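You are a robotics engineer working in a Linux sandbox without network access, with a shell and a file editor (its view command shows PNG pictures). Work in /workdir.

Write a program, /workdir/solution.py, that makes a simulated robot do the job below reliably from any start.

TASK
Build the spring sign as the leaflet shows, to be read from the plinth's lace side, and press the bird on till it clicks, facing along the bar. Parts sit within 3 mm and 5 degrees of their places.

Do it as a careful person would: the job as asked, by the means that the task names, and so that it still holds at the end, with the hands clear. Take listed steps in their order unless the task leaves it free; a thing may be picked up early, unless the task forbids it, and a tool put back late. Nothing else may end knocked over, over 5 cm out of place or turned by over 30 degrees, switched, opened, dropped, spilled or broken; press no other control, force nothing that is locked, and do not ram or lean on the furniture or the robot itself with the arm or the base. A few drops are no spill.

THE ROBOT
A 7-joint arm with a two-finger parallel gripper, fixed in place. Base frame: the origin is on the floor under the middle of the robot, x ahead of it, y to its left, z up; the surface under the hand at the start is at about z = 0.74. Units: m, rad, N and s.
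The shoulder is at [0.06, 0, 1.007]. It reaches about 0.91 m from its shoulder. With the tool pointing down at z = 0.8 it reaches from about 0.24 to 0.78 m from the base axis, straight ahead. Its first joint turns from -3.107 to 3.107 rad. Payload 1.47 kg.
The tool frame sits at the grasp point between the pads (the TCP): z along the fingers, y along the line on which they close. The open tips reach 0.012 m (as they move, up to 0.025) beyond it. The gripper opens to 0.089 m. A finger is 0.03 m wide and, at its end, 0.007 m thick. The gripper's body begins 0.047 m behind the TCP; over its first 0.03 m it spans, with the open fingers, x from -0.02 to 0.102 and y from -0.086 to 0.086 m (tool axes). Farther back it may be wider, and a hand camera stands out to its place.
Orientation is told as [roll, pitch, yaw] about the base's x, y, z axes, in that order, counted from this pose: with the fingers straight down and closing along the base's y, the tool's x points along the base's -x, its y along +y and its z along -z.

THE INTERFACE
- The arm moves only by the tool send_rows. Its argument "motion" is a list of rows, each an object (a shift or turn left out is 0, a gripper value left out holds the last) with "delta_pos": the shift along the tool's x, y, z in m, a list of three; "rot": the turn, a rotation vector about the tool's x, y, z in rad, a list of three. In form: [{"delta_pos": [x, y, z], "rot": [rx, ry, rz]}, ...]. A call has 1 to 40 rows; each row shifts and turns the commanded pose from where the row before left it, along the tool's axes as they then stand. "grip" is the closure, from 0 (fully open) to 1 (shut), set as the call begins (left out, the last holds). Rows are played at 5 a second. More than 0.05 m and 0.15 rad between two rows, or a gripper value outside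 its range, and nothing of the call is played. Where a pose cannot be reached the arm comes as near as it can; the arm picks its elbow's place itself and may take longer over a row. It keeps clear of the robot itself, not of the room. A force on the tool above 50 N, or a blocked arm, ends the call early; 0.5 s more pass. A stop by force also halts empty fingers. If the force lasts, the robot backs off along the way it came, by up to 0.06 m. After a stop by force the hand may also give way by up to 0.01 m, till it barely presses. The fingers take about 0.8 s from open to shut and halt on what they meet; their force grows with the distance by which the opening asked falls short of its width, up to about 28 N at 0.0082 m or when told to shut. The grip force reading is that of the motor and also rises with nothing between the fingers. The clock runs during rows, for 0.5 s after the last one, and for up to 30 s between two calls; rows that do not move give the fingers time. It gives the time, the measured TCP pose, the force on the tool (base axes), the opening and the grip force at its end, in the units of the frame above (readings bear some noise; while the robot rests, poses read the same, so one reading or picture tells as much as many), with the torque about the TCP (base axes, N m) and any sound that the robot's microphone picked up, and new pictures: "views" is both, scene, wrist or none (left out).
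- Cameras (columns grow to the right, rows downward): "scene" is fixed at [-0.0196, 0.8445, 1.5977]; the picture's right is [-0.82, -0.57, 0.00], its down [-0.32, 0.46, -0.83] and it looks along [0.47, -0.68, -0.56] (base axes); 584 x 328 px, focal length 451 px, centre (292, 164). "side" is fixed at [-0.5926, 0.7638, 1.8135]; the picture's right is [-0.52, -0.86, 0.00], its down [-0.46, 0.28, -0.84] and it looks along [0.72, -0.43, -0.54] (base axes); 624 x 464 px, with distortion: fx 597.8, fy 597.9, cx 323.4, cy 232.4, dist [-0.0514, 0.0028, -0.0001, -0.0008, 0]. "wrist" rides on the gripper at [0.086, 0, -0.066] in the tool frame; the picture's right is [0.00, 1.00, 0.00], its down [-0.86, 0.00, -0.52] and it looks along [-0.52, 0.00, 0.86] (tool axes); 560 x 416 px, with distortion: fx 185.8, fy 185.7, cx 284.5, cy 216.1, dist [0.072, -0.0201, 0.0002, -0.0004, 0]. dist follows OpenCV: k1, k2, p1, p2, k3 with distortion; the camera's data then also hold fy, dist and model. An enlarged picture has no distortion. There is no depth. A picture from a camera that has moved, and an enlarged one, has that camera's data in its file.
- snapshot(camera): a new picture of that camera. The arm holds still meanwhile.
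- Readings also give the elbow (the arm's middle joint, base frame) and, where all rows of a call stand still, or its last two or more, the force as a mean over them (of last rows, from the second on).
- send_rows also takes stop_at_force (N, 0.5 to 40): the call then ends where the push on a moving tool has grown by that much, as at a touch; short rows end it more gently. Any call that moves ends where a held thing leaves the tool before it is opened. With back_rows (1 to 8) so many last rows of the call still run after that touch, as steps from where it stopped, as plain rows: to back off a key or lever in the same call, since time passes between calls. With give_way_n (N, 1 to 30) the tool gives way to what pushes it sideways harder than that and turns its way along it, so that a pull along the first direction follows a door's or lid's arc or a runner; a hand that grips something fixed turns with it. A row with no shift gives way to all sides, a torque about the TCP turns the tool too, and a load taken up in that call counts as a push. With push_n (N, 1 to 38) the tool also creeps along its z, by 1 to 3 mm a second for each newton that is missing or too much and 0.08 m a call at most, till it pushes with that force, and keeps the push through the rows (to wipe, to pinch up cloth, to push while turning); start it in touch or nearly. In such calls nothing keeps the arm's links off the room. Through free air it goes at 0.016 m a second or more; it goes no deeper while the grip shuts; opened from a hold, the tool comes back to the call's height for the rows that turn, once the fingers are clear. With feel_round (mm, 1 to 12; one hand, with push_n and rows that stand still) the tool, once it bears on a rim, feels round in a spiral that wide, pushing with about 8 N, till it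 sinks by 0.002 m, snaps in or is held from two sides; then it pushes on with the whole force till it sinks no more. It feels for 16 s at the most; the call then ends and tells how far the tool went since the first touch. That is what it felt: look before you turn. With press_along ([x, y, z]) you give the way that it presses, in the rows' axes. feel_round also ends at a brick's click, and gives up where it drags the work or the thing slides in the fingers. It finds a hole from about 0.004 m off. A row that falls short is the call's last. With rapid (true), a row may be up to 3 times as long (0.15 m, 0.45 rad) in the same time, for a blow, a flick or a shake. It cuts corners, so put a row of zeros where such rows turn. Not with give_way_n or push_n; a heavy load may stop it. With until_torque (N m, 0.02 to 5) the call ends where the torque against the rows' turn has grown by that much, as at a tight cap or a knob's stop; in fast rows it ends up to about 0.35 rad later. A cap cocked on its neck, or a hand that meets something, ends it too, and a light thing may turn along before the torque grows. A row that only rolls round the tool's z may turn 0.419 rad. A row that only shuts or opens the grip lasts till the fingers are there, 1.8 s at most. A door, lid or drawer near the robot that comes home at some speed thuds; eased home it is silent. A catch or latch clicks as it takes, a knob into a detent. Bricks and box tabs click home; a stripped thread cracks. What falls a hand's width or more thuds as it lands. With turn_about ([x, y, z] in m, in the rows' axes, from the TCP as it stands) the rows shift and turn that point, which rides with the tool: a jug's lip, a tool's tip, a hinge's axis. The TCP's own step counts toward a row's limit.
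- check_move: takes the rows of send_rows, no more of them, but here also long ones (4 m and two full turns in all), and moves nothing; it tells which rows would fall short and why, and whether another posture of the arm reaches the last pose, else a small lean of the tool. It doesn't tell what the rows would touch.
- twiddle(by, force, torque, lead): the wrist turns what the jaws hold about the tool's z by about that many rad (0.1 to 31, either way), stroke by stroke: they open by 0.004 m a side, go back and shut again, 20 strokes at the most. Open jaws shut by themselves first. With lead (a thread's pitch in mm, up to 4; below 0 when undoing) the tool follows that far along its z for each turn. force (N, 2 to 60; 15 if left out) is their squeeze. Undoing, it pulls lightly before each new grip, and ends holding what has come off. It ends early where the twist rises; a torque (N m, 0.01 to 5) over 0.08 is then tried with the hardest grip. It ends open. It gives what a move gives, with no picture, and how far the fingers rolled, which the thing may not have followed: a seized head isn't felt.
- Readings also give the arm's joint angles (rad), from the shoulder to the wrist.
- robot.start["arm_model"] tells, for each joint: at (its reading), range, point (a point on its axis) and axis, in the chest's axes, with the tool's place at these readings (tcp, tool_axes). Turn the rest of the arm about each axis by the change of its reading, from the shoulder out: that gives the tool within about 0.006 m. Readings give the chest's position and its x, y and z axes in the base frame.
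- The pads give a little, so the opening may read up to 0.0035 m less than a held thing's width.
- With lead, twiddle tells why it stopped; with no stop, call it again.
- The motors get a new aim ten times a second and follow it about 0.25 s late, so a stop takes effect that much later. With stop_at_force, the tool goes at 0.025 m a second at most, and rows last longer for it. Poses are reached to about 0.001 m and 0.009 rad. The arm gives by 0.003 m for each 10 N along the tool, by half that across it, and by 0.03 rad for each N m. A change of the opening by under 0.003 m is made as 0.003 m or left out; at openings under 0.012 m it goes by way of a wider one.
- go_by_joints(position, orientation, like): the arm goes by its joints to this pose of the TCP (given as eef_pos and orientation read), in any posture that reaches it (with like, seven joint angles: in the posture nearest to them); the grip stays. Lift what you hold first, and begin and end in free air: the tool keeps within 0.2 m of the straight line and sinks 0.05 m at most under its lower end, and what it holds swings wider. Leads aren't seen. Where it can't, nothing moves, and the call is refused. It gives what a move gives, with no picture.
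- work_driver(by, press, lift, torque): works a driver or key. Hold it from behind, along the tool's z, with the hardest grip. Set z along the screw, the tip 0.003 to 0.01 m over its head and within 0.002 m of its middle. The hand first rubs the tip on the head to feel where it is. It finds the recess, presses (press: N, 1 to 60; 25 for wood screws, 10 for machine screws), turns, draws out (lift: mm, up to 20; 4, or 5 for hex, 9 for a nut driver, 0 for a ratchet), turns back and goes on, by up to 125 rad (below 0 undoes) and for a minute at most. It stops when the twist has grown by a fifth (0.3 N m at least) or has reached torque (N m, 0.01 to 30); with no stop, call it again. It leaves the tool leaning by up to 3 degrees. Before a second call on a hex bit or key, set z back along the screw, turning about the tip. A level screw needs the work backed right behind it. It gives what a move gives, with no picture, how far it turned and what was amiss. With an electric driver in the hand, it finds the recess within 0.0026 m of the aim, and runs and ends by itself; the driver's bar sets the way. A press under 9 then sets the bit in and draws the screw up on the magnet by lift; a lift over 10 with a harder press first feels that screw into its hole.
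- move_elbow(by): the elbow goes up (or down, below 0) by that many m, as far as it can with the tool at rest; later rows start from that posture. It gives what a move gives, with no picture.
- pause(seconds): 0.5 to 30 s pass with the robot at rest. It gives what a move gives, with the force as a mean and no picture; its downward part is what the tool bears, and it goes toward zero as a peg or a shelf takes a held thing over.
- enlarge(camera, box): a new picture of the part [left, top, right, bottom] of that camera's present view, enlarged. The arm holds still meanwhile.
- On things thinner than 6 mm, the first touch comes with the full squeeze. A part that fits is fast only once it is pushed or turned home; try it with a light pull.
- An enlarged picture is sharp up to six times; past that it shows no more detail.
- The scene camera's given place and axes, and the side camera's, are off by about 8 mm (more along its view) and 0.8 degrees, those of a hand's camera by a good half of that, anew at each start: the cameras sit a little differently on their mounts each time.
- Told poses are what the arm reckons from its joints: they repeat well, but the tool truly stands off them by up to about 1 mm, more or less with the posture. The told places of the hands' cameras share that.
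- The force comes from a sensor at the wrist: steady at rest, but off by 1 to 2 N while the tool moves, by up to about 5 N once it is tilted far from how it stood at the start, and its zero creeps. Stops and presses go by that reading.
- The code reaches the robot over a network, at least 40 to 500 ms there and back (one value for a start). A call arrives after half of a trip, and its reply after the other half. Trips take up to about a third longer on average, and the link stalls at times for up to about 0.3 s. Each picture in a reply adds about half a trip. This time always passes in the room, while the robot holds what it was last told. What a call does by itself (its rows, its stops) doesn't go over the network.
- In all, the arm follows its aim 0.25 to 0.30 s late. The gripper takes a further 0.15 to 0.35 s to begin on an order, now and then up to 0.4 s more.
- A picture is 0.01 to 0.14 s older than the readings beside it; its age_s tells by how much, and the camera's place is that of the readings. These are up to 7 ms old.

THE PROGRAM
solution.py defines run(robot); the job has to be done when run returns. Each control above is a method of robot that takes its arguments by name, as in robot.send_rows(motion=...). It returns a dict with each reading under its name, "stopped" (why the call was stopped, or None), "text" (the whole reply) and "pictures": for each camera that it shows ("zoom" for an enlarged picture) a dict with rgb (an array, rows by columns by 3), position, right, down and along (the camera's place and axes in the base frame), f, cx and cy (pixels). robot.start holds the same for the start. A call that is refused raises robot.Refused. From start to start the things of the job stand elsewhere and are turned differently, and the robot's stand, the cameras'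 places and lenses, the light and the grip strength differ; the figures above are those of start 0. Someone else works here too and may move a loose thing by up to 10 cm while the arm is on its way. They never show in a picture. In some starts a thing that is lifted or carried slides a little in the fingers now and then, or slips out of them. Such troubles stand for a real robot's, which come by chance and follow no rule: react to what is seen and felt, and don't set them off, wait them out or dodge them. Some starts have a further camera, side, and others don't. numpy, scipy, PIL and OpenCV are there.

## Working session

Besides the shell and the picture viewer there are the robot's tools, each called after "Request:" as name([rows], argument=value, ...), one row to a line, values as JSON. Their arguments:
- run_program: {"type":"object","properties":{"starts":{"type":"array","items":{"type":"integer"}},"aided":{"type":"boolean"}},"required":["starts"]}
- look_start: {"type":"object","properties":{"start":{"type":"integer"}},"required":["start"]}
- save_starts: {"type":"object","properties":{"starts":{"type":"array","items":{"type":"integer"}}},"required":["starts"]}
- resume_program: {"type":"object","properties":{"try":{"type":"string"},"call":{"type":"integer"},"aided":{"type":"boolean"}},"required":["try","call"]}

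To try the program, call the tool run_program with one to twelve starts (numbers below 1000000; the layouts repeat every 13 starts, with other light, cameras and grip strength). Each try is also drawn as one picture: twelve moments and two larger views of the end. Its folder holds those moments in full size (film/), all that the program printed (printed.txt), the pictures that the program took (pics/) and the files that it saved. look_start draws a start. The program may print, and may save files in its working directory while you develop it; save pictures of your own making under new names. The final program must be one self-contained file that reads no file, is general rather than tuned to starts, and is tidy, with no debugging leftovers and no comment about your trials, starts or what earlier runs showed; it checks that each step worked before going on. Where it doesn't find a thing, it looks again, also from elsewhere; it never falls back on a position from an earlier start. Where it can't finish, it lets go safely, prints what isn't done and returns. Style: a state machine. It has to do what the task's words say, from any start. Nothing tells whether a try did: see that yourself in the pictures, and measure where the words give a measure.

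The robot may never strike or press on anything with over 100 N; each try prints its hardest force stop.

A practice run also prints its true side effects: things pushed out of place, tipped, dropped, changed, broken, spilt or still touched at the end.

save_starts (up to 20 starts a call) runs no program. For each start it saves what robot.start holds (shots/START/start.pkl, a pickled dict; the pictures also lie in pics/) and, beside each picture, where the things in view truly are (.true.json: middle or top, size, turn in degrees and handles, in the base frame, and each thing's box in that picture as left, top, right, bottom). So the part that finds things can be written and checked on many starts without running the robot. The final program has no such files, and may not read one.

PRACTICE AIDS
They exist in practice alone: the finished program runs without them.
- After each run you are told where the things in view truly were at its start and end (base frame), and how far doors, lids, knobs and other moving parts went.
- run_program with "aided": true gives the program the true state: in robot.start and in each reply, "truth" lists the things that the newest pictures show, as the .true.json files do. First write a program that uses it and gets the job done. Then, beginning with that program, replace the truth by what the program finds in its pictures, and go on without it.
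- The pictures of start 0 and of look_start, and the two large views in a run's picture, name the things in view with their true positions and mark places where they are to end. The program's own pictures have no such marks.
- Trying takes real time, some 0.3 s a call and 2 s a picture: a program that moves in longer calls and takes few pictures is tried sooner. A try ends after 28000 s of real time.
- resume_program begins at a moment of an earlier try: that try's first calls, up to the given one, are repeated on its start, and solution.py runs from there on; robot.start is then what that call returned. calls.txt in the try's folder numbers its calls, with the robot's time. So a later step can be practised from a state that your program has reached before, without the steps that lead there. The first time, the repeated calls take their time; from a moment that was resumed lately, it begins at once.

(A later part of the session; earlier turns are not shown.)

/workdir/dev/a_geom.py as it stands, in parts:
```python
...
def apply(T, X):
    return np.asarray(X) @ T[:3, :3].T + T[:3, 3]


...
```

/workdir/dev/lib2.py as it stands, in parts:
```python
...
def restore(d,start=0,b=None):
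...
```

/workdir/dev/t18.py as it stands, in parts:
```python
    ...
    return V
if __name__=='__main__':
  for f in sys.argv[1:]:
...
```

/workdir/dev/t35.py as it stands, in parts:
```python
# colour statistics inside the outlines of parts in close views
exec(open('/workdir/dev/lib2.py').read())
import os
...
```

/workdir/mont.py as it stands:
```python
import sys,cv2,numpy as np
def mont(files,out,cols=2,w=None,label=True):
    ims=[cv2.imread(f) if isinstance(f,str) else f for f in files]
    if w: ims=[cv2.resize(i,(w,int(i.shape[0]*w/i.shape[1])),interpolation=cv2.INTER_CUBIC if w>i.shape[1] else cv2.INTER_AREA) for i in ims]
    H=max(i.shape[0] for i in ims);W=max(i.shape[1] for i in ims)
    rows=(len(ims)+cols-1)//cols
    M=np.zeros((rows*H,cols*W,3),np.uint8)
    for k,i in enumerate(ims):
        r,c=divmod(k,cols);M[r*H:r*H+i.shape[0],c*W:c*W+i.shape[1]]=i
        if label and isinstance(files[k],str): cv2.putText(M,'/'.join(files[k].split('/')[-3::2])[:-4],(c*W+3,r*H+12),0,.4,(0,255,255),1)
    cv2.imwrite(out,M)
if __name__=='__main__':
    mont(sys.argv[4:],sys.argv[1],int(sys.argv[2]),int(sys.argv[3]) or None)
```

```bash
cd /workdir && ./nt 040 85 'bird' 170 | head -50; echo ------; ./nt 040 83 ' G' 170 | head -30; echo -----; ./nt 040 86 ' S' 170 | head -30; ls runs/040_start85 | grep -v '^d0' | tail -30
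```

```text
607 c543 located bird: lead 0.71 (814.4 -203.0 752.5 | 94.3 -35.1 -29.7) #102 #103
615 c543 planned bird: w44 final False cost 10.7 tilt 20>19 end (647.9 -303.2 752.5 | 75.9 -75.9 -64.8)
616 c545 hover bird: sup 0.99 like 0.86 d (-0.1 -0.1 0.7 | 0 0.1 0) #104
618 c550 closed bird: w 45.2 err (1.0 -0.2 -1.3 | 0.4 -0.1 -0.1) F [0.4 0.9 3. ] q [-0.1  1.2 -0.3  0.8  0.1  0.8  0.4]
620 c552 hold bird: sup 0.90 w 45.2 d (-0.2 0.3 0.2 | -0.2 -0.1 0) #105
620 c553 inject bird: (807.1 -226.9 845.3 | 160.5 -59.1 28.7)
621 c555 trouble bird: CARRY injected at (805.6 -226.5 869.9 | 160.6 -59.1 28.3) from (808.6 -227.4 819.1 | 160.5 -59.1 28.4) w 0
628 c569 base bird: 0.85 (-0.9 0.6 -0.2 | 0 0 0)
635 c573 located bird: lead 0.66 (856.6 -183.0 752.5 | -96.0 27.8 -23.8) #106 #107
639 c573 planned bird: none
648 c573 drag bird: (850.8 -178.0 786.4 | -137.5 -75.7 -85.8) [-99. -99.   0.]
652 c578 touched bird: (1.3 0.6 -0.9 | 0 0.1 -0.1) [-2.9 -0.2 -0.2]
652 c579 touched bird: (0.4 2.2 -0.8 | -0.4 0.2 -0.2) [-3.1 -1.5  5.1]
653 c582 dragged bird: (-38.1 -35.5 -20.0 | 0 0 0) [-2.9 -0.2 -0.9] 
657 c588 located bird: lead 0.57 (857.1 -186.6 752.5 | -98.9 6.3 -5.4) #108 #109
659 c588 planned bird: none
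667 c588 drag bird: (850.6 -180.2 787.6 | -42.6 124.7 11.5) [-77.9 -45.    0. ]
671 c592 touched bird: (-1.7 -1.4 -0.9 | -0.2 0.1 -0.2) [-2.5  0.2  0.6]
671 c593 touched bird: (-1.6 -1.8 -0.8 | 0 -0.1 -0.5) [-2.6 -0.5  5.1]
672 c595 dragged bird: (-32.1 -17.7 -16.9 | 0 0 0) [-2.3  0.  -0.3] 
677 c601 located bird: lead 0.54 (862.4 -186.7 752.5 | -99.0 3.4 -2.9) #110 #111
679 c601 planned bird: none
683 c601 drag bird: (852.4 -182.6 786.1 | -140.9 -52.8 -81.1) [-77.9 -45.    0. ]
687 c605 touched bird: (1.8 0.6 -0.8 | 0.1 0.2 0.1) [-2.8  0.1  0.2]
688 c606 touched bird: (1.7 2.1 -0.2 | -0.2 0.6 0) [-2.3 -0.1  5.2]
688 c607 dragged bird: (-17.7 -6.6 -9.1 | 0 0 0) [-2.6  0.  -1.7] 
692 c613 located bird: lead 0.55 (865.0 -183.5 752.5 | -99.0 3.3 -2.9) #112 #113
694 c613 planned bird: none
698 c613 drag bird: (855.0 -179.4 786.1 | -140.9 -52.8 -81.1) [ -70.  -121.2    0. ]
701 c617 touched bird: (1.6 0.4 -1.4 | -0.2 0.1 -0.2) [-2.7 -0.6 -0.1]
702 c618 touched bird: (1.7 1.7 -0.9 | -0.4 0.3 -0.2) [-3.2 -1.1  5. ]
703 c620 dragged bird: (-18.9 -28.2 -17.3 | 0 0 0) [-2.8 -0.4 -0.7] 
710 c626 located bird: lead 0.49 (867.6 -182.1 752.5 | -99.0 0.5 -0.5) #114 #115
713 c626 planned bird: none
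718 c626 drag bird: (857.1 -178.0 786.4 | -140.5 -57.2 -82.1) [-121.2  -70.     0. ]
722 c630 touched bird: (2.2 0.8 -0.7 | 0.1 -0.1 0.1) [-2.7 -0.3 -0.2]
722 c631 touched bird: (1.6 1.7 -0.8 | -0.4 0.4 -0.1) [-2.9 -0.1  5. ]
723 c634 dragged bird: (-46.4 -24.9 -20.0 | 0 0 0) [-2.7 -0.2 -1. ] 
727 c640 located bird: lead 0.56 (872.7 -181.8 752.5 | -99.0 0.4 -0.4) #116 #117
729 c640 planned bird: none
732 c640 drag bird: (862.2 -177.6 786.4 | -140.5 -57.5 -82.2) [ -70.  -121.2    0. ]
735 c644 touched bird: (1.5 0 -1.3 | -0.1 0.2 0.2) [-2.4 -0.6 -0.3]
735 c645 touched bird: (1.5 1.2 -0.8 | -0.3 0.5 -0.1) [-2.8 -0.2  5.4]
736 c647 dragged bird: (-18.4 -29.0 -9.7 | 0 0 0) [-2.9 -0.5 -0.8] 
740 c653 located bird: lead 0.59 (870.3 -181.9 752.5 | -99.0 2.0 -1.7) #118 #119
744 c653 planned bird: none
748 c653 drag bird: (860.2 -177.9 786.3 | -140.7 -55.0 -81.6) [ -70.  -121.2    0. ]
751 c657 touched bird: (1.4 0.7 -1.6 | 0.1 0.1 0.1) [-2.6 -0.1 -0.4]
752 c658 touched bird: (0.2 2.6 -1.6 | -0.4 0.4 0) [-2.6 -0.9  4.9]
753 c660 dragged bird: (-18.9 -28.4 -10.7 | 0 0 0) [-2.5 -0.1 -0.7] 
------
278 c210 located G: lead 0.17 (811.0 328.8 739.9 | 0.1 0 -152.8) #40 #41
290 c210 planned G: w12 final False cost 3.6 tilt 35>35 end (540.0 380.0 739.9 | 0 0 150.0)
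293 c212 hover G: sup 0.97 like 0.82 d (0 -0.2 0.1 | 0 0 0) #42
296 c217 closed G: w 12.0 err (0.5 0.1 -0.1 | 0.3 0.1 -0.1) F [1.4 0.3 1.3] q [ 0.2  1.1  0.4  1.  -0.5  0.4  0.2]
297 c219 hold G: sup 0.99 w 12.0 d (0.1 -0.4 0 | -0.2 -0.1 0.2) #43
298 c220 inject G: (808.0 328.4 902.8 | -159.4 -38.9 -50.4)
299 c222 trouble G: CARRY injected at (806.8 327.1 928.9 | -159.8 -39.3 -50.3) from (807.3 327.3 853.5 | -159.4 -38.9 -50.4) w 0
305 c236 base G: 0.88 (-0.5 -0.9 0.2 | 0 -0.1 0.2)
317 c236 planned G: none
321 c236 trouble G: DRAG the G is out of the hand's reach at (463.8 -40.5 1039.1 | 173.3 -0.2 47.7) from (463.1 -308.5 1038.5 | -173.1 0.1 -48.2) w 88.8
330 c250 base G: 0.91 (0 0.1 0.2 | 0 0 0)
341 c250 planned G: none
344 c250 trouble G: DRAG the G is out of the hand's reach at (484.0 30.7 1039.2 | -173.5 0 -47.5) from (484.0 -236.8 1040.3 | 173.3 -0.5 48.2) w 88.8
353 c263 base G: 0.88 (0 -0.2 0 | 0 0 0)
364 c263 planned G: none
367 c263 trouble G: DRAG the G is out of the hand's reach at (421.2 -6.9 1040.3 | 173.3 0.2 47.9) from (420.0 -276.9 1039.7 | 173.4 0.4 48.1) w 88.8
375 c276 base G: 0.88 (0.1 -0.2 -0.1 | 0 0 0)
391 c276 planned G: none
394 c276 trouble G: DRAG the G is out of the hand's reach at (495.6 -21.5 1040.4 | -173.4 0.4 -48.1) from (492.7 -291.4 1040.7 | 173.4 0.4 47.7) w 88.8
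402 c290 base G: 0.87 (0.1 0.4 0 | 0 0 0)
423 c290 planned G: none
427 c290 trouble G: DRAG the G is out of the hand's reach at (449.6 38.5 1040.5 | 173.5 -0.1 47.6) from (449.4 -232.1 1038.9 | 173.2 0.2 48.4) w 88.8
435 c303 base G: 0.89 (-0.2 -0.2 0.2 | 0 0 0.1)
446 c303 planned G: none
448 c303 trouble G: DRAG the G is out of the hand's reach at (441.4 -35.6 1039.1 | 173.2 0.1 47.4) from (441.8 -305.6 1040.2 | -173.3 -0.3 -48.4) w 88.8
459 c318 base G: 0.89 (0.2 0.2 -0.1 | 0 0 0)
495 c318 planned G: none
503 c318 trouble G: DRAG the G is out of the hand's reach at (499.5 13.1 1040.1 | 173.4 -0.2 47.6) from (496.6 -255.7 1040.1 | 173.2 0.2 48.3) w 88.8
513 c332 base G: 0.87 (0 -0.4 0 | 0 0 0)
529 c332 planned G: none
-----
 91 c26 located S: lead 0.24 (855.4 -228.1 739.8 | 0 0 64.6) #1 #2
106 c26 planned S: w42 final False cost 4.3 tilt 35>35 end (620.0 -300.0 739.8 | 0 0 0)
110 c28 hover S: sup 0.98 like 0.93 d (-0.5 -1.6 0.1 | 0 0 0.3) #3
114 c38 closed S: w 40.7 err (0.1 0.2 0.2 | -0.2 -0.1 -0.1) F [ 0.1 -0.4  0.1] q [-0.5  1.2  0.4  1.  -0.8  0.5 -2.5]
115 c40 hold S: sup 0.96 w 40.7 d (0.8 -0.1 -0.3 | -0.2 -0.1 0.2) #4
116 c41 inject S: (849.3 -225.1 891.6 | 31.6 142.0 -9.8)
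117 c43 trouble S: CARRY injected at (849.4 -225.3 916.7 | 31.6 142.0 -9.8) from (849.4 -225.5 866.3 | 31.6 142.0 -9.8) w 0
126 c57 base S: 0.98 (-0.4 0.3 0 | 0 0 0)
173 c57 faint S: (879.6 -146.3 761.8 | 18.4 88.6 -18.4)
187 c61 located S: lead 0.09 (906.8 -193.9 757.2 | -41.4 82.1 42.0) #5 #6
195 c61 planned S: none
198 c61 drag S: (904.0 -184.5 800.2 | -106.6 91.9 -48.3) [-12.9 -48.3   0. ]
202 c65 touched S: (0.6 -3.5 -2.9 | 0.1 -0.2 -0.2) [ 0.2 -0.2  0.5]
203 c66 touched S: (1.6 -4.4 -2.4 | 0.4 -0.1 -0.2) [-0.9  0.3  4.7]
205 c69 dragged S: (-12.4 -47.0 -0.9 | 0 0 0) [-0.1  1.7  5. ] 
214 c75 located S: lead 0.26 (894.4 -241.1 761.9 | -42.4 84.9 40.5) #7 #8
219 c75 planned S: none
223 c75 drag S: (892.4 -230.4 803.7 | -106.0 92.4 -48.0) [ 6.5 24.1  0. ]
227 c79 touched S: (0.4 -1.0 -0.2 | 0 -0.2 -0.4) [ 0.  -0.1  0.7]
228 c80 touched S: (0.9 -1.0 0.1 | 0.4 0 -0.4) [-1.7 -0.3  4.8]
229 c82 dragged S: (6.7 23.4 0.5 | 0 0 0) [-0.4 -1.8  4.6] 
233 c88 located S: lead 0.25 (902.6 -219.1 761.9 | -42.2 85.0 40.4) #9 #10
242 c88 planned S: none
248 c88 drag S: (904.5 -195.2 808.2 | 132.0 65.3 59.7) [-25.  -43.3   0. ]
252 c92 touched S: (0.8 1.2 -0.5 | -0.3 -0.5 0) [-0.2 -0.3  0.4]
253 c93 touched S: (0.9 1.0 -0.4 | -0.6 -0.3 0) [-0.8  0.4  4.3]
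255 c96 dragged S: (-24.0 -44.1 2.8 | 0 0 0) [-0.7  0.   5.4] 
268 c102 located S: lead 0.23 (900.5 -225.9 761.3 | -45.9 83.3 44.2) #11 #12
273 c102 planned S: none
278 c102 drag S: (899.5 -199.2 802.7 | 118.4 65.0 31.7) [-12.9 -48.3   0. ]
d138_loc_bird.jpg
d139_loc_bird.jpg
d140_loc_bird.jpg
d141_loc_bird.jpg
d142_loc_bird.jpg
d143_loc_bird.jpg
d144_loc_bird.jpg
d145_loc_bird.jpg
d146_loc_bird.jpg
d147_loc_bird.jpg
d148_loc_bird.jpg
d149_loc_bird.jpg
d150_loc_bird.jpg
d151_loc_bird.jpg
d152_loc_bird.jpg
d153_loc_bird.jpg
d154_loc_bird.jpg
d155_loc_bird.jpg
d156_loc_bird.jpg
d157_loc_bird.jpg
d158_loc_bird.jpg
d159_loc_bird.jpg
data.pkl
film
film.png
notes.txt
pics
printed.txt
solution.py
states.pkl
```

```bash
cd /workdir && cat dev/b_solid.py dev/c_cat.py && cat mkresume.py && cat dev/lib2.py
```

```text
# ---------------------------------------------------------------- shapes

def rectangle(x0, x1, y0, y1):
    return np.array([[x0, y0], [x1, y0], [x1, y1], [x0, y1]], float)


def arc(x, y, rx, ry, first, last, n=40):
    a = np.linspace(first, last, n) * DEG
    return np.c_[x + rx * np.cos(a), y + ry * np.sin(a)]


def circle(x, y, radius, n=24):
    return arc(x, y, radius, radius, 0, 360, n + 1)[:-1]


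def stroke(x, y, rx, ry, first, last):
    """A letter's curved stroke, 12 mm wide."""
    return np.vstack([arc(x, y, rx + 6, ry + 6, first, last), arc(x, y, rx - 6, ry - 6, last, first)])


def mirrored(half):
    return np.vstack([half, np.multiply(half, (-1, 1))[::-1]])


def merged(polygons, floor):
    """Outline and holes of several polygons together (mm), cut off below the floor."""
    scale, offset = 20, np.array([50, 0])
    sheet = np.zeros((100 * scale, 100 * scale), np.uint8)
    for polygon in polygons:
        cv2.fillPoly(sheet, [np.int32(np.round((polygon + offset) * scale))], 1)
    sheet[:floor * scale] = 0
    loops = sorted(cv2.findContours(sheet, cv2.RETR_LIST, cv2.CHAIN_APPROX_NONE)[0], key=len, reverse=True)
    return [cv2.approxPolyDP(loop, 3, True)[:, 0] / scale - offset for loop in loops if len(loop) > 5 * scale]


def in_loops(P, A, B):
    """Which 2-D points lie inside the outline made of the segments A to B."""
    y = P[:, 1:2]
    x = A[:, 0] + (y - A[:, 1]) * (B[:, 0] - A[:, 0]) / (B[:, 1] - A[:, 1] + 1e-15)
    return (((A[:, 1] > y) != (B[:, 1] > y)) & (P[:, :1] < x)).sum(1) % 2 == 1


class Prism:
    """An outline with holes (mm), drawn out from lo to hi along the z of its axes."""

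    def __init__(self, loops, lo, hi, colour=None, axes=np.eye(4), edges=("top", "side", "bottom")):
        self.colour, self.axes, self.edges = colour, axes, edges
        self.lo, self.hi = lo * MM, hi * MM
        self.loops = []
        for i, loop in enumerate(loops):
            loop = np.reshape(loop, (-1, 2)) * MM
            area = cv2.contourArea(loop.astype(np.float32), True)
            self.loops.append(loop if (area > 0) == (i == 0) else loop[::-1])
        self.A = np.vstack(self.loops)
        self.B = np.vstack([np.roll(loop, -1, 0) for loop in self.loops])
        self.splits = np.cumsum([len(loop) for loop in self.loops])[:-1]
        normals = unit((self.B - self.A)[:, ::-1] * (1, -1))
        before = np.vstack([np.roll(n, 1, 0) for n in np.split(normals, self.splits)])
        self.normals, self.normals_before = normals @ axes[:3, :2].T, before @ axes[:3, :2].T
        self.walls = np.stack([self.lifted(self.A, self.lo), self.lifted(self.B, self.lo),
                               self.lifted(self.B, self.hi), self.lifted(self.A, self.hi)], 1)
        low, high = np.r_[self.A.min(0), self.lo], np.r_[self.A.max(0), self.hi]
        self.box, self.half = axes @ frame((low + high) / 2), (high - low) / 2

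    def lifted(self, P, z):
        return apply(self.axes, np.c_[P, np.full(len(P), z)])

    def edge_list(self):
        """Rows of (start, end, normal on one side, normal on the other) for each edge."""
        a, b, c, d = self.walls.transpose(1, 0, 2)
        cap = np.tile(self.axes[:3, 2], (len(a), 1))
        kinds = {"top": (d, c, self.normals, cap), "bottom": (a, b, self.normals, -cap),
                 "side": (a, d, self.normals, self.normals_before)}
        return [row for kind in self.edges for row in np.stack(kinds[kind], 1)]

    def hides(self, X, eye):
        """Which of the points the prism hides from the eye."""
        back = inv(self.axes)
        P, eye = apply(back, X), apply(back, eye)
        D = eye - P + 1e-12
        E = self.B - self.A
        wx, wy = self.A[:, 0] - P[:, :1], self.A[:, 1] - P[:, 1:2]
        det = D[:, :1] * E[:, 1] - D[:, 1:2] * E[:, 0] + 1e-18
        t = (wx * E[:, 1] - wy * E[:, 0]) / det
        s = (wx * D[:, 1:2] - wy * D[:, :1]) / det
        z = P[:, 2:] + t * D[:, 2:]
        hit = ((t > 0) & (t < 1) & (s >= 0) & (s <= 1) & (z > self.lo) & (z < self.hi)).any(1)
        t = (np.where(D[:, 2] > 0, self.hi, self.lo) - P[:, 2]) / D[:, 2]
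        return hit | ((t > 0) & (t < 1) & in_loops(P[:, :2] + t[:, None] * D[:, :2], self.A, self.B))


def block(x0, x1, y0, y1, z0, z1, colour=None, **more):
    return Prism([rectangle(x0, x1, y0, y1)], z0, z1, colour, **more)


def plate(polygons, floor, thickness, colour):
    """An upright cut-out figure, drawn in the part's x and z."""
    return Prism(merged(polygons, floor), -thickness / 2, thickness / 2, colour, turned(x=90 * DEG))


class Shape:
    """A rigid thing made of prisms."""

    def __init__(self, prisms, spacing=1.5):
        self.prisms, self.spacing = prisms, spacing * MM
        self.corners = np.vstack([p.walls[:, k] for p in prisms for k in (0, 3)])
        self.lo, self.hi = self.corners.min(0), self.corners.max(0)
        self.middle = (self.lo + self.hi) / 2
        self.radius = np.linalg.norm(self.corners - self.middle, axis=1).max()
        self.boxes = np.array([p.box for p in prisms])
        self.halves = np.array([p.half for p in prisms])

    def box_corners(self, margin=0.0):
        return np.array(list(product(*zip(self.lo - margin, self.hi + margin))))

    def lowest(self, pose):
        return apply(pose, self.corners)[:, 2].min()

    @cached_property
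    def hull(self):
        """The same thing with its holes filled."""
        return Shape([Prism([p.loops[0] / MM], p.lo / MM, p.hi / MM, p.colour, p.axes) for p in self.prisms])

    @cached_property
    def edges(self):
        """Points strung along the edges, with their tangents and the normals on either side."""
        rows = []
        for prism in self.prisms:
            for a, b, n1, n2 in prism.edge_list():
                n = max(1, round(np.linalg.norm(b - a) / self.spacing))
                rows += [(a + (b - a) * (i + 0.5) / n, unit(b - a), n1, n2) for i in range(n)]
        return np.transpose(rows, (1, 0, 2))

    def hides(self, X, eye):
        hit = np.zeros(len(X), bool)
        D = eye - X
        s = np.clip(((self.middle - X) * D).sum(1) / (D * D).sum(1), 0, 1)
        near = np.linalg.norm(X + s[:, None] * D - self.middle, axis=1) < self.radius
        if near.any():
            for prism in self.prisms:
                hit[near] |= prism.hides(X[near], eye)
        return hit

    def edges_seen(self, eye):
        """The edge points that show from the eye, their tangents, and which of them are outline."""
        X, tangent, n1, n2 = self.edges
        f1, f2 = ((eye - X) * n1).sum(1) > 0, ((eye - X) * n2).sum(1) > 0
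        i = np.flatnonzero((f1 != f2) | (f1 & ((n1 * n2).sum(1) < 0.8)))
        i = i[~self.hides(X[i] + 0.15 * MM * (n1[i] + n2[i]), eye)]
        return X[i], tangent[i], f1[i] != f2[i]


# ---------------------------------------------------------------- the kit (mm)
# A part's frame lies at the middle of its foot, x in the reading direction, z up.

SLOT_X = [(i - 2.5) * 48 * MM for i in range(6)]
HOLE_X = [-157 * MM, 157 * MM]
PLINTH_TOP = 32 * MM
SLOT_DEPTH = 16 * MM
HOLE_DEPTH = 16 * MM
POST_LENGTH = 120 * MM
BAR_HEIGHT = 36 * MM
BAR_HOLE_DEPTH = 14 * MM
PEG_HEIGHT = 9 * MM

PLINTH = Shape([Prism([rectangle(-175, 175, -33, 33)]
                      + [rectangle(x / MM - 22.5, x / MM + 22.5, -10.5, 10.5) for x in SLOT_X]
                      + [circle(x / MM, 0, 6.4) for x in HOLE_X], 0, 32, edges=("top",))], 2)
PLINTH_AND_POSTS = Shape(PLINTH.prisms + [Prism([circle(x / MM, 0, 6, 32)], 32, 135) for x in HOLE_X], 2)
HOLDER = Shape([block(-45, 45, -22, 22, 0, 24, "brown")])
HOLDER_SEATS = [frame((x * MM, 0, 6 * MM)) for x in (-25, 25)]
POST_TOP = Shape([Prism([circle(0, 0, 5)], 119.8, 120, edges=("top",))])
POST = Shape([Prism([circle(0, 0, 6, 32)], 1, 119, "pale"), Prism([circle(0, 0, 5)], 0, 0.2, edges=("bottom",)),
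              *POST_TOP.prisms])
PEG = Shape([Prism([circle(0, 0, 3)], 36.2, 43, "wood"), Prism([circle(0, 0, 2)], 44.8, 45, "wood", edges=("top",))])
BEAM = Shape([block(-172, 172, -11, 11, 0, 35.5, "white")])
BAR = Shape(BEAM.prisms + PEG.prisms, 2)
LEAFLET = Shape([block(-210, 210, 0, 4, 0, 320, "white", axes=turned(x=-35 * DEG))], 6)
BIRD = Shape([plate([arc(0, 23, 17, 12, 0, 360), circle(13, 36, 8.5),
                     np.array([(-11.4, 32), (-28, 39.5), (-25, 27.5), (-16.7, 22.5)])], 12, 12, "orange"),
              plate([np.array([(20.5, 33), (27, 36), (20.5, 39)])], 12, 6, "yellow"),
              Prism([circle(0, 0, 11, 32)], 0, 12, "wood")], 1)


def letter(*figures):
    return Shape([plate(polygons, 20, thickness, colour) for colour, thickness, polygons in figures]
                 + [block(-22, 22, -10, 10, 0, 20, "wood")])


STEM = rectangle(-21, -9, 20, 83.5)
BOWL = [STEM, rectangle(-21, 0, 71.5, 83.5), rectangle(-21, 0, 41.5, 53.5), stroke(0, 62.5, 15, 15, -90, 90)]
LETTERS = {
    "S": letter(("pink", 12, [stroke(0, 64, 15, 13.5, 17, 270), stroke(0, 37, 15, 13.5, 90, -163)])),
    "P": letter(("yellow", 12, BOWL)),
    "R": letter(("teal", 12, BOWL + [np.array([(-5, 44), (7.7, 20), (20.8, 20), (8, 44)])])),
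    "tulip": letter(("red", 12.9, [mirrored([*arc(0, 69.5, 14, 14, -90, 0), (15, 83), (7, 76.5), (0, 85.7)])]),
                    ("green", 12, [mirrored([(6.3, 20), (13.2, 26.5), (19, 36.2), (19.6, 50.1), (11, 43.5),
                                             (4, 34), (4, 58)])])),
    "N": letter(("purple", 12, [STEM, rectangle(9, 21, 20, 83.5),
                                np.array([(-21, 83.5), (-9.3, 83.5), (20.6, 20), (8.8, 20)])])),
    "G": letter(("blue", 12, [stroke(0, 62.5, 15, 15, 14, 180), rectangle(-21, -9, 38.5, 62.5),
                              stroke(0, 38.5, 15, 15, 180, 360), rectangle(9, 21, 38.5, 52.5),
                              rectangle(0.6, 21, 40.5, 52.5)])),
}


# ---------------------------------------------------------------- the hand (tool frame, mm)

FULL_OPENING = 88.7 * MM


def tip_of(opening):
    """How far the finger tips reach beyond the TCP."""
    return np.sqrt((55 * MM) ** 2 - (opening / 2 - 9 * MM) ** 2) - 29.7 * MM


@lru_cache(None)
def hand_of_width(w):
    tip, half = tip_of(w * MM) / MM, w / 2
    finger = [(16, half, half + 7, tip - 41, tip), (9, half, half + 13.5, tip - 41, tip - 8),
              (15, half + 1, half + 18, tip - 62, tip - 40), (6.5, half + 1, half + 33, tip - 70, tip - 48),
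              (6.5, half + 1, 50 + 0.41 * w, -95, -38 - 0.22 * w)]
    fingers = [block(-x, x, s * y0, s * y1, z0, z1) for x, y0, y1, z0, z1 in finger for s in (-1, 1)]
    body = [block(-22, 22, -51, 51, -70, -47), block(-30, 30, -51, 51, -95, -70),
            block(-38, 38, -51, 51, -125, -95), block(-57, -33, -17, 17, -128, -82),
            block(70, 110, -14, 14, -104, -62), block(30, 90, -14, 14, -135, -95),
            block(-46, 46, -52, 52, -290, -122)]
    return Shape(fingers + body), Shape(fingers + [block(-24, 24, -53, 53, -70, -46)])


def hand_shape(opening):
    return hand_of_width(round(opening / MM))[0]


def hand_in_view(opening):
    return hand_of_width(round(opening / MM))[1]


"""mkresume.py RUN START CALL [state]: dev build that takes up the builder's state of that moment."""
import sys,pickle,base64,subprocess,zlib
run,start,call=sys.argv[1],sys.argv[2],int(sys.argv[3])
S=pickle.load(open(f'/workdir/runs/{run}_start{start}/states.pkl','rb'))
if call not in S: print([(k,v[0]) for k,v in S.items() if abs(k-call)<25]);sys.exit(1)
name,d=S[call];name=sys.argv[4] if len(sys.argv)>4 else name
extra=sys.argv[5] if len(sys.argv)>5 else ''
open('/workdir/dev/xr.py','w').write(f'''
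def run(robot):
    import base64,zlib
    d=_pickle.loads(zlib.decompress(base64.b64decode({base64.b64encode(zlib.compress(pickle.dumps(d)))!r})))
    def init(s,robot):
        s.robot,s.clicks=robot,0;s.kinematics=Kinematics.__new__(Kinematics);s.kinematics.__dict__.update(d['kin'])
        s.camera=Camera.__new__(Camera);s.camera.__dict__.update(d['cam']);s.take(robot.pause(seconds=.5))
    Arm.__init__=init
    _calls[0]={call}
    b=SignBuilder(_Counted(robot))
    for k in('level','calibrated','bar_has_room','overviews','sinkings','held','idle_force'): setattr(b,k,d[k])
    b.__dict__.update(d.get('all',{{}}))
    b.table=Table.__new__(Table);b.table.__dict__.update(d['table'])
    for t,(p,f,n) in zip(b.things,d['things']): t.pose,t.fitted=p,f
    b.part=None if d['part'] is None else b.things[d['part']]
    if d['move'] is not None:
        g=Grasp.__new__(Grasp);g.__dict__.update(d['move'][0]);b.move=Move(g,*d['move'][1:])
    {extra}
    b.run(State.{name})
''')
subprocess.run(['/workdir/build.sh','dev/xr.py']);print(name)
import glob,pickle,sys,time,io
def note(*a): pass
for _f in sorted(glob.glob('/workdir/dev/[a-h]_*.py')): exec(compile(open(_f).read(),_f,'exec'))
sys.path.insert(0,'/workdir')
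from mont import mont
np.set_printoptions(suppress=True,linewidth=200,precision=2)
def six(T): return '(%s | %s)'%(' '.join('%.1f'%v for v in T[:3,3]*1e3),' '.join('%.1f'%v for v in rotvec(T[:3,:3])/DEG))
class FakeRobot:
    class Refused(Exception): pass
    def __init__(s,start): s.start=pickle.load(open(f'/workdir/shots/{start%13}/start.pkl','rb'))
_B={}
def restore(d,start=0,b=None):
    if b is None:
        if 'b' not in _B: _B['b']=SignBuilder(FakeRobot(start))
        b=_B['b']
    for k in('level','calibrated','bar_has_room','troubles','overviews','sinkings','held','idle_force'):
        if k in d: setattr(b,k,d[k])
    if d['table'] is not None: b.table=Table.__new__(Table);b.table.__dict__.update(d['table'])
    for t,(p,f,n) in zip(b.things,d['things']): t.pose,t.fitted,t.picks=p,f,n
    b.arm.camera.__dict__.update(d['cam']);b.arm.kinematics.__dict__.update(d['kin'])
    b.part=None if d['part'] is None else b.things[d['part']]
    if d['move'] is not None:
        g=Grasp.__new__(Grasp);g.__dict__.update(d['move'][0]);b.move=Move(g,*d['move'][1:])
    if 'arm' in d: b.arm.tool,b.arm.joints,b.arm.opening=d['arm']
    return b
def records(run,start):
    f=open(f'/workdir/runs/{run}_start{start}/data.pkl','rb')
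    while True:
        try: yield pickle.load(f)
        except EOFError: return
def views_of(V,b):
    return [View({'rgb':cv2.imdecode(j,1)[...,::-1].copy(),'f':f,'cx':c[0]+.5,'cy':c[1]+.5},t,o,b.arm.camera) for j,f,c,t,o in V]
def draw(view,items,scale=1):
    im=np.clip(view.raw,0,255).astype(np.uint8)[...,::-1].copy()
    if scale!=1: im=cv2.resize(im,None,fx=scale,fy=scale,interpolation=cv2.INTER_CUBIC)
    for shape,pose in items:
        X,_,o=shape.edges_seen(apply(inv(pose),view.pose[:3,3]))
        if not len(X): continue
        W=apply(pose,X);h=view.hidden(W,[])
        for u,oo in zip((view.project(W[~h])+.5)*scale-.5,o[~h]):
            x,y=int(round(u[0])),int(round(u[1]))
            if 0<=x<im.shape[1] and 0<=y<im.shape[0]: im[y:y+2,x:x+2]=(0,255,0) if oo else (255,255,0)
    return im
```

```bash
cd /workdir && ls runs/040_start85/d10[6-9]* runs/040_start85/d11[0-1]* runs/040_start86/d00[5-9]* runs/040_start86/d01[0-2]*; python3 mont.py v/a.jpg 4 380 runs/040_start85/d106_* runs/040_start85/d107_* runs/040_start85/d110_* runs/040_start85/d111_* runs/040_start86/d005_* runs/040_start86/d006_* runs/040_start86/d011_* runs/040_start86/d012_*
```

```text
runs/040_start85/d106_loc_bird.jpg
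runs/040_start85/d107_loc_bird.jpg
runs/040_start85/d108_loc_bird.jpg
runs/040_start85/d109_loc_bird.jpg
runs/040_start85/d110_loc_bird.jpg
runs/040_start85/d111_loc_bird.jpg
runs/040_start86/d005_loc_S.jpg
runs/040_start86/d006_loc_S.jpg
runs/040_start86/d007_loc_S.jpg
runs/040_start86/d008_loc_S.jpg
runs/040_start86/d009_loc_S.jpg
runs/040_start86/d010_loc_S.jpg
runs/040_start86/d011_loc_S.jpg
runs/040_start86/d012_loc_S.jpg
```

View /workdir/v/a.jpg

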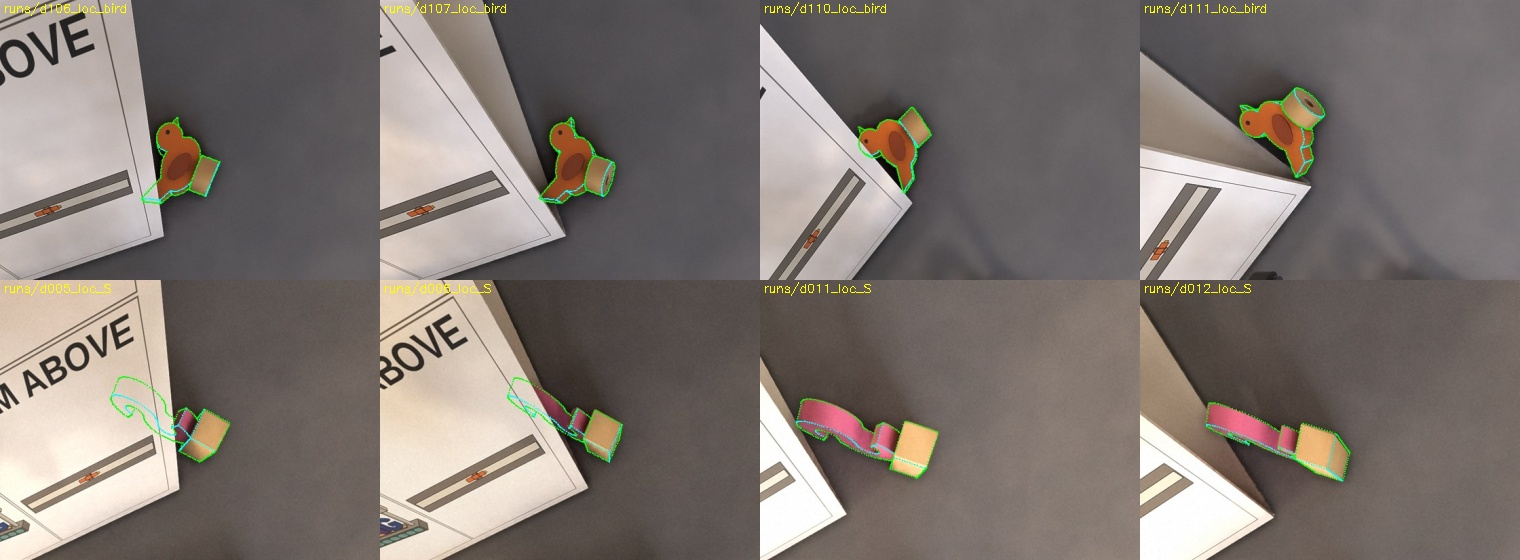

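```bash
cd /workdir && cat > dev/t48.py <<'E'
exec(open('/workdir/dev/lib2.py').read())
import matplotlib;matplotlib.use('Agg');import matplotlib.pyplot as plt
from scipy.spatial import ConvexHull
fig,ax=plt.subplots(1,3,figsize=(16,7))
for a,(st,call) in zip(ax,((86,75),(85,573),(83,236))):
    S=pickle.load(open(f'/workdir/runs/040_start{st}/states.pkl','rb'))
    k=min((c for c in S if c>=call));name,d=S[k];b=restore(d,st);print(st,k,name)
    for t in b.things:
        if t.pose is None: continue
        P=apply(t.pose,t.shape.corners)[:,:2];h=P[ConvexHull(P).vertices]
        a.fill(-h[:,1],h[:,0],alpha=.4,color='r' if t is b.part else 'b');a.text(-h[:,1].mean(),h[:,0].mean(),t.name,fontsize=8)
    th=np.linspace(-1,1,50);a.plot(.87*np.sin(th),.06+.87*np.cos(th),'k:');a.set_aspect('equal');a.set_xlim(-.5,.5);a.set_ylim(.25,1.1)
plt.tight_layout();plt.savefig('/workdir/v/a.png',dpi=80)
E
python3 dev/t48.py; ./nt 040 86 'drag S|located S|trouble' 150 | sed -n 1,30p | cut -c1-130
```

```text
 91 c26 located S: lead 0.24 (855.4 -228.1 739.8 | 0 0 64.6) #1 #2
117 c43 trouble S: CARRY injected at (849.4 -225.3 916.7 | 31.6 142.0 -9.8) from (849.4 -225.5 866.3 | 31.6 142.0 -9.8) w 0
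187 c61 located S: lead 0.09 (906.8 -193.9 757.2 | -41.4 82.1 42.0) #5 #6
198 c61 drag S: (904.0 -184.5 800.2 | -106.6 91.9 -48.3) [-12.9 -48.3   0. ]
214 c75 located S: lead 0.26 (894.4 -241.1 761.9 | -42.4 84.9 40.5) #7 #8
223 c75 drag S: (892.4 -230.4 803.7 | -106.0 92.4 -48.0) [ 6.5 24.1  0. ]
233 c88 located S: lead 0.25 (902.6 -219.1 761.9 | -42.2 85.0 40.4) #9 #10
248 c88 drag S: (904.5 -195.2 808.2 | 132.0 65.3 59.7) [-25.  -43.3   0. ]
268 c102 located S: lead 0.23 (900.5 -225.9 761.3 | -45.9 83.3 44.2) #11 #12
278 c102 drag S: (899.5 -199.2 802.7 | 118.4 65.0 31.7) [-12.9 -48.3   0. ]
290 c116 located S: lead 0.41 (890.6 -268.5 761.3 | -45.7 83.4 44.0) #13 #14
311 c116 drag S: (889.7 -241.7 802.7 | 118.5 64.8 31.8) [ 6.5 24.1  0. ]
321 c129 located S: lead 0.41 (898.8 -246.3 761.4 | -45.8 83.4 44.1) #15 #16
341 c129 trouble S: DRAG the S is out of the hand's reach at (799.6 -199.7 880.7 | 174.9 -20.7 26.6) from (812.8 -163.3 878.4 | 17
377 c146 located S: lead 0.37 (899.0 -246.1 761.6 | -45.8 83.6 44.0) #17 #18
399 c146 trouble S: DRAG the S is out of the hand's reach at (800.4 -200.8 880.9 | 175.0 -21.1 26.3) from (803.8 -181.4 882.6 | 17
447 c163 located S: lead 0.35 (899.2 -246.3 761.8 | -45.8 83.6 44.0) #19 #20
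460 c163 trouble S: DRAG the S is out of the hand's reach at (800.8 -200.8 880.3 | 174.6 -20.9 26.2) from (803.9 -182.9 883.0 | 17
523 c180 located S: lead 0.29 (899.3 -246.2 761.7 | -45.8 83.5 44.0) #21 #22
546 c180 trouble S: DRAG the S is out of the hand's reach at (800.1 -200.4 880.9 | 174.6 -21.0 26.4) from (813.0 -162.7 882.6 | 17
604 c197 located S: lead 0.37 (899.0 -246.3 761.4 | -45.8 83.6 44.0) #23 #24
623 c197 trouble S: DRAG the S is out of the hand's reach at (801.0 -202.0 880.2 | 174.6 -21.5 26.9) from (803.6 -181.5 883.7 | 17
666 c214 located S: lead 0.36 (899.1 -246.2 760.9 | -45.7 83.6 44.1) #25 #26
680 c214 trouble S: DRAG the S is out of the hand's reach at (800.5 -202.0 881.8 | 174.7 -20.8 26.8) from (805.7 -181.5 883.2 | 17
711 c231 located S: lead 0.46 (899.0 -246.2 760.9 | -45.7 83.6 44.1) #27 #28
727 c231 trouble S: DRAG the S is out of the hand's reach at (801.4 -202.3 879.1 | 174.9 -21.1 26.4) from (804.6 -184.0 878.5 | 17Traceback (most recent call last):
  File "/workdir/dev/t48.py", line 2, in <module>
    import matplotlib;matplotlib.use('Agg');import matplotlib.pyplot as plt
    ^^^^^^^^^^^^^^^^^
ModuleNotFoundError: No module named 'matplotlib'
```

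View /workdir/v/a.png

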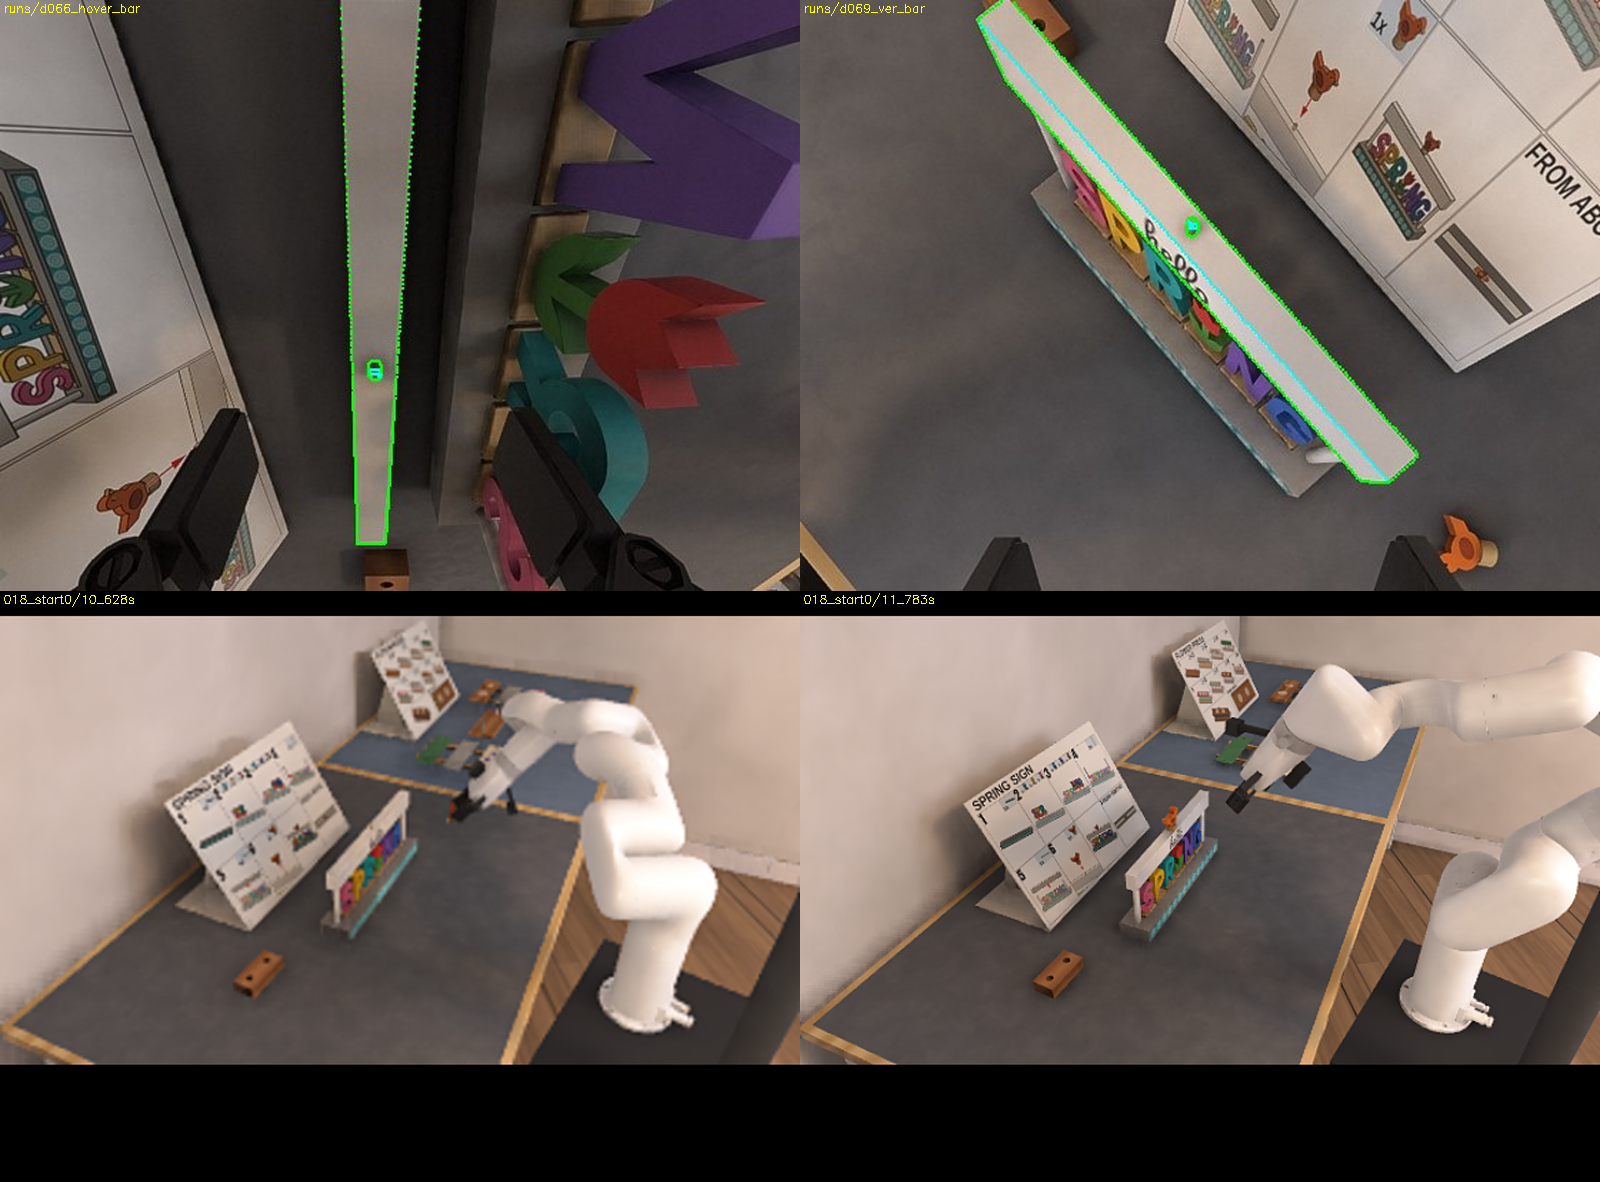

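```bash
cd /workdir && cat > dev/t48.py <<'E'
exec(open('/workdir/dev/lib2.py').read())
def planview(b):
    im=np.full((560,640,3),255,np.uint8);px=lambda P:np.int32(np.c_[320-P[:,1]*640,(1.13-P[:,0])*640])
    for t in b.things:
        if t.pose is None: continue
        h=cv2.convexHull(px(apply(t.pose,t.shape.corners)))
        cv2.polylines(im,[h],True,(0,0,255) if t is b.part else (200,0,0));cv2.putText(im,t.name,tuple(int(v) for v in h.mean((0,1))),0,.4,(0,0,0))
    th=np.linspace(-1,1,50);cv2.polylines(im,[px(np.c_[.06+.87*np.cos(th),.87*np.sin(th)])],False,(0,150,0));return im
if __name__=='__main__':
  ims=[]
  for st,call in((86,116),(85,573)):
    S=pickle.load(open(f'/workdir/runs/040_start{st}/states.pkl','rb'))
    k=min((c for c in S if c>=call));name,d=S[k];b=restore(d,st);print(st,k,name);ims.append(planview(b))
  cv2.imwrite('/workdir/v/b.png',np.hstack(ims))
E
python3 dev/t48.py
```

```text
86 116 DRAG
85 573 DRAG
```

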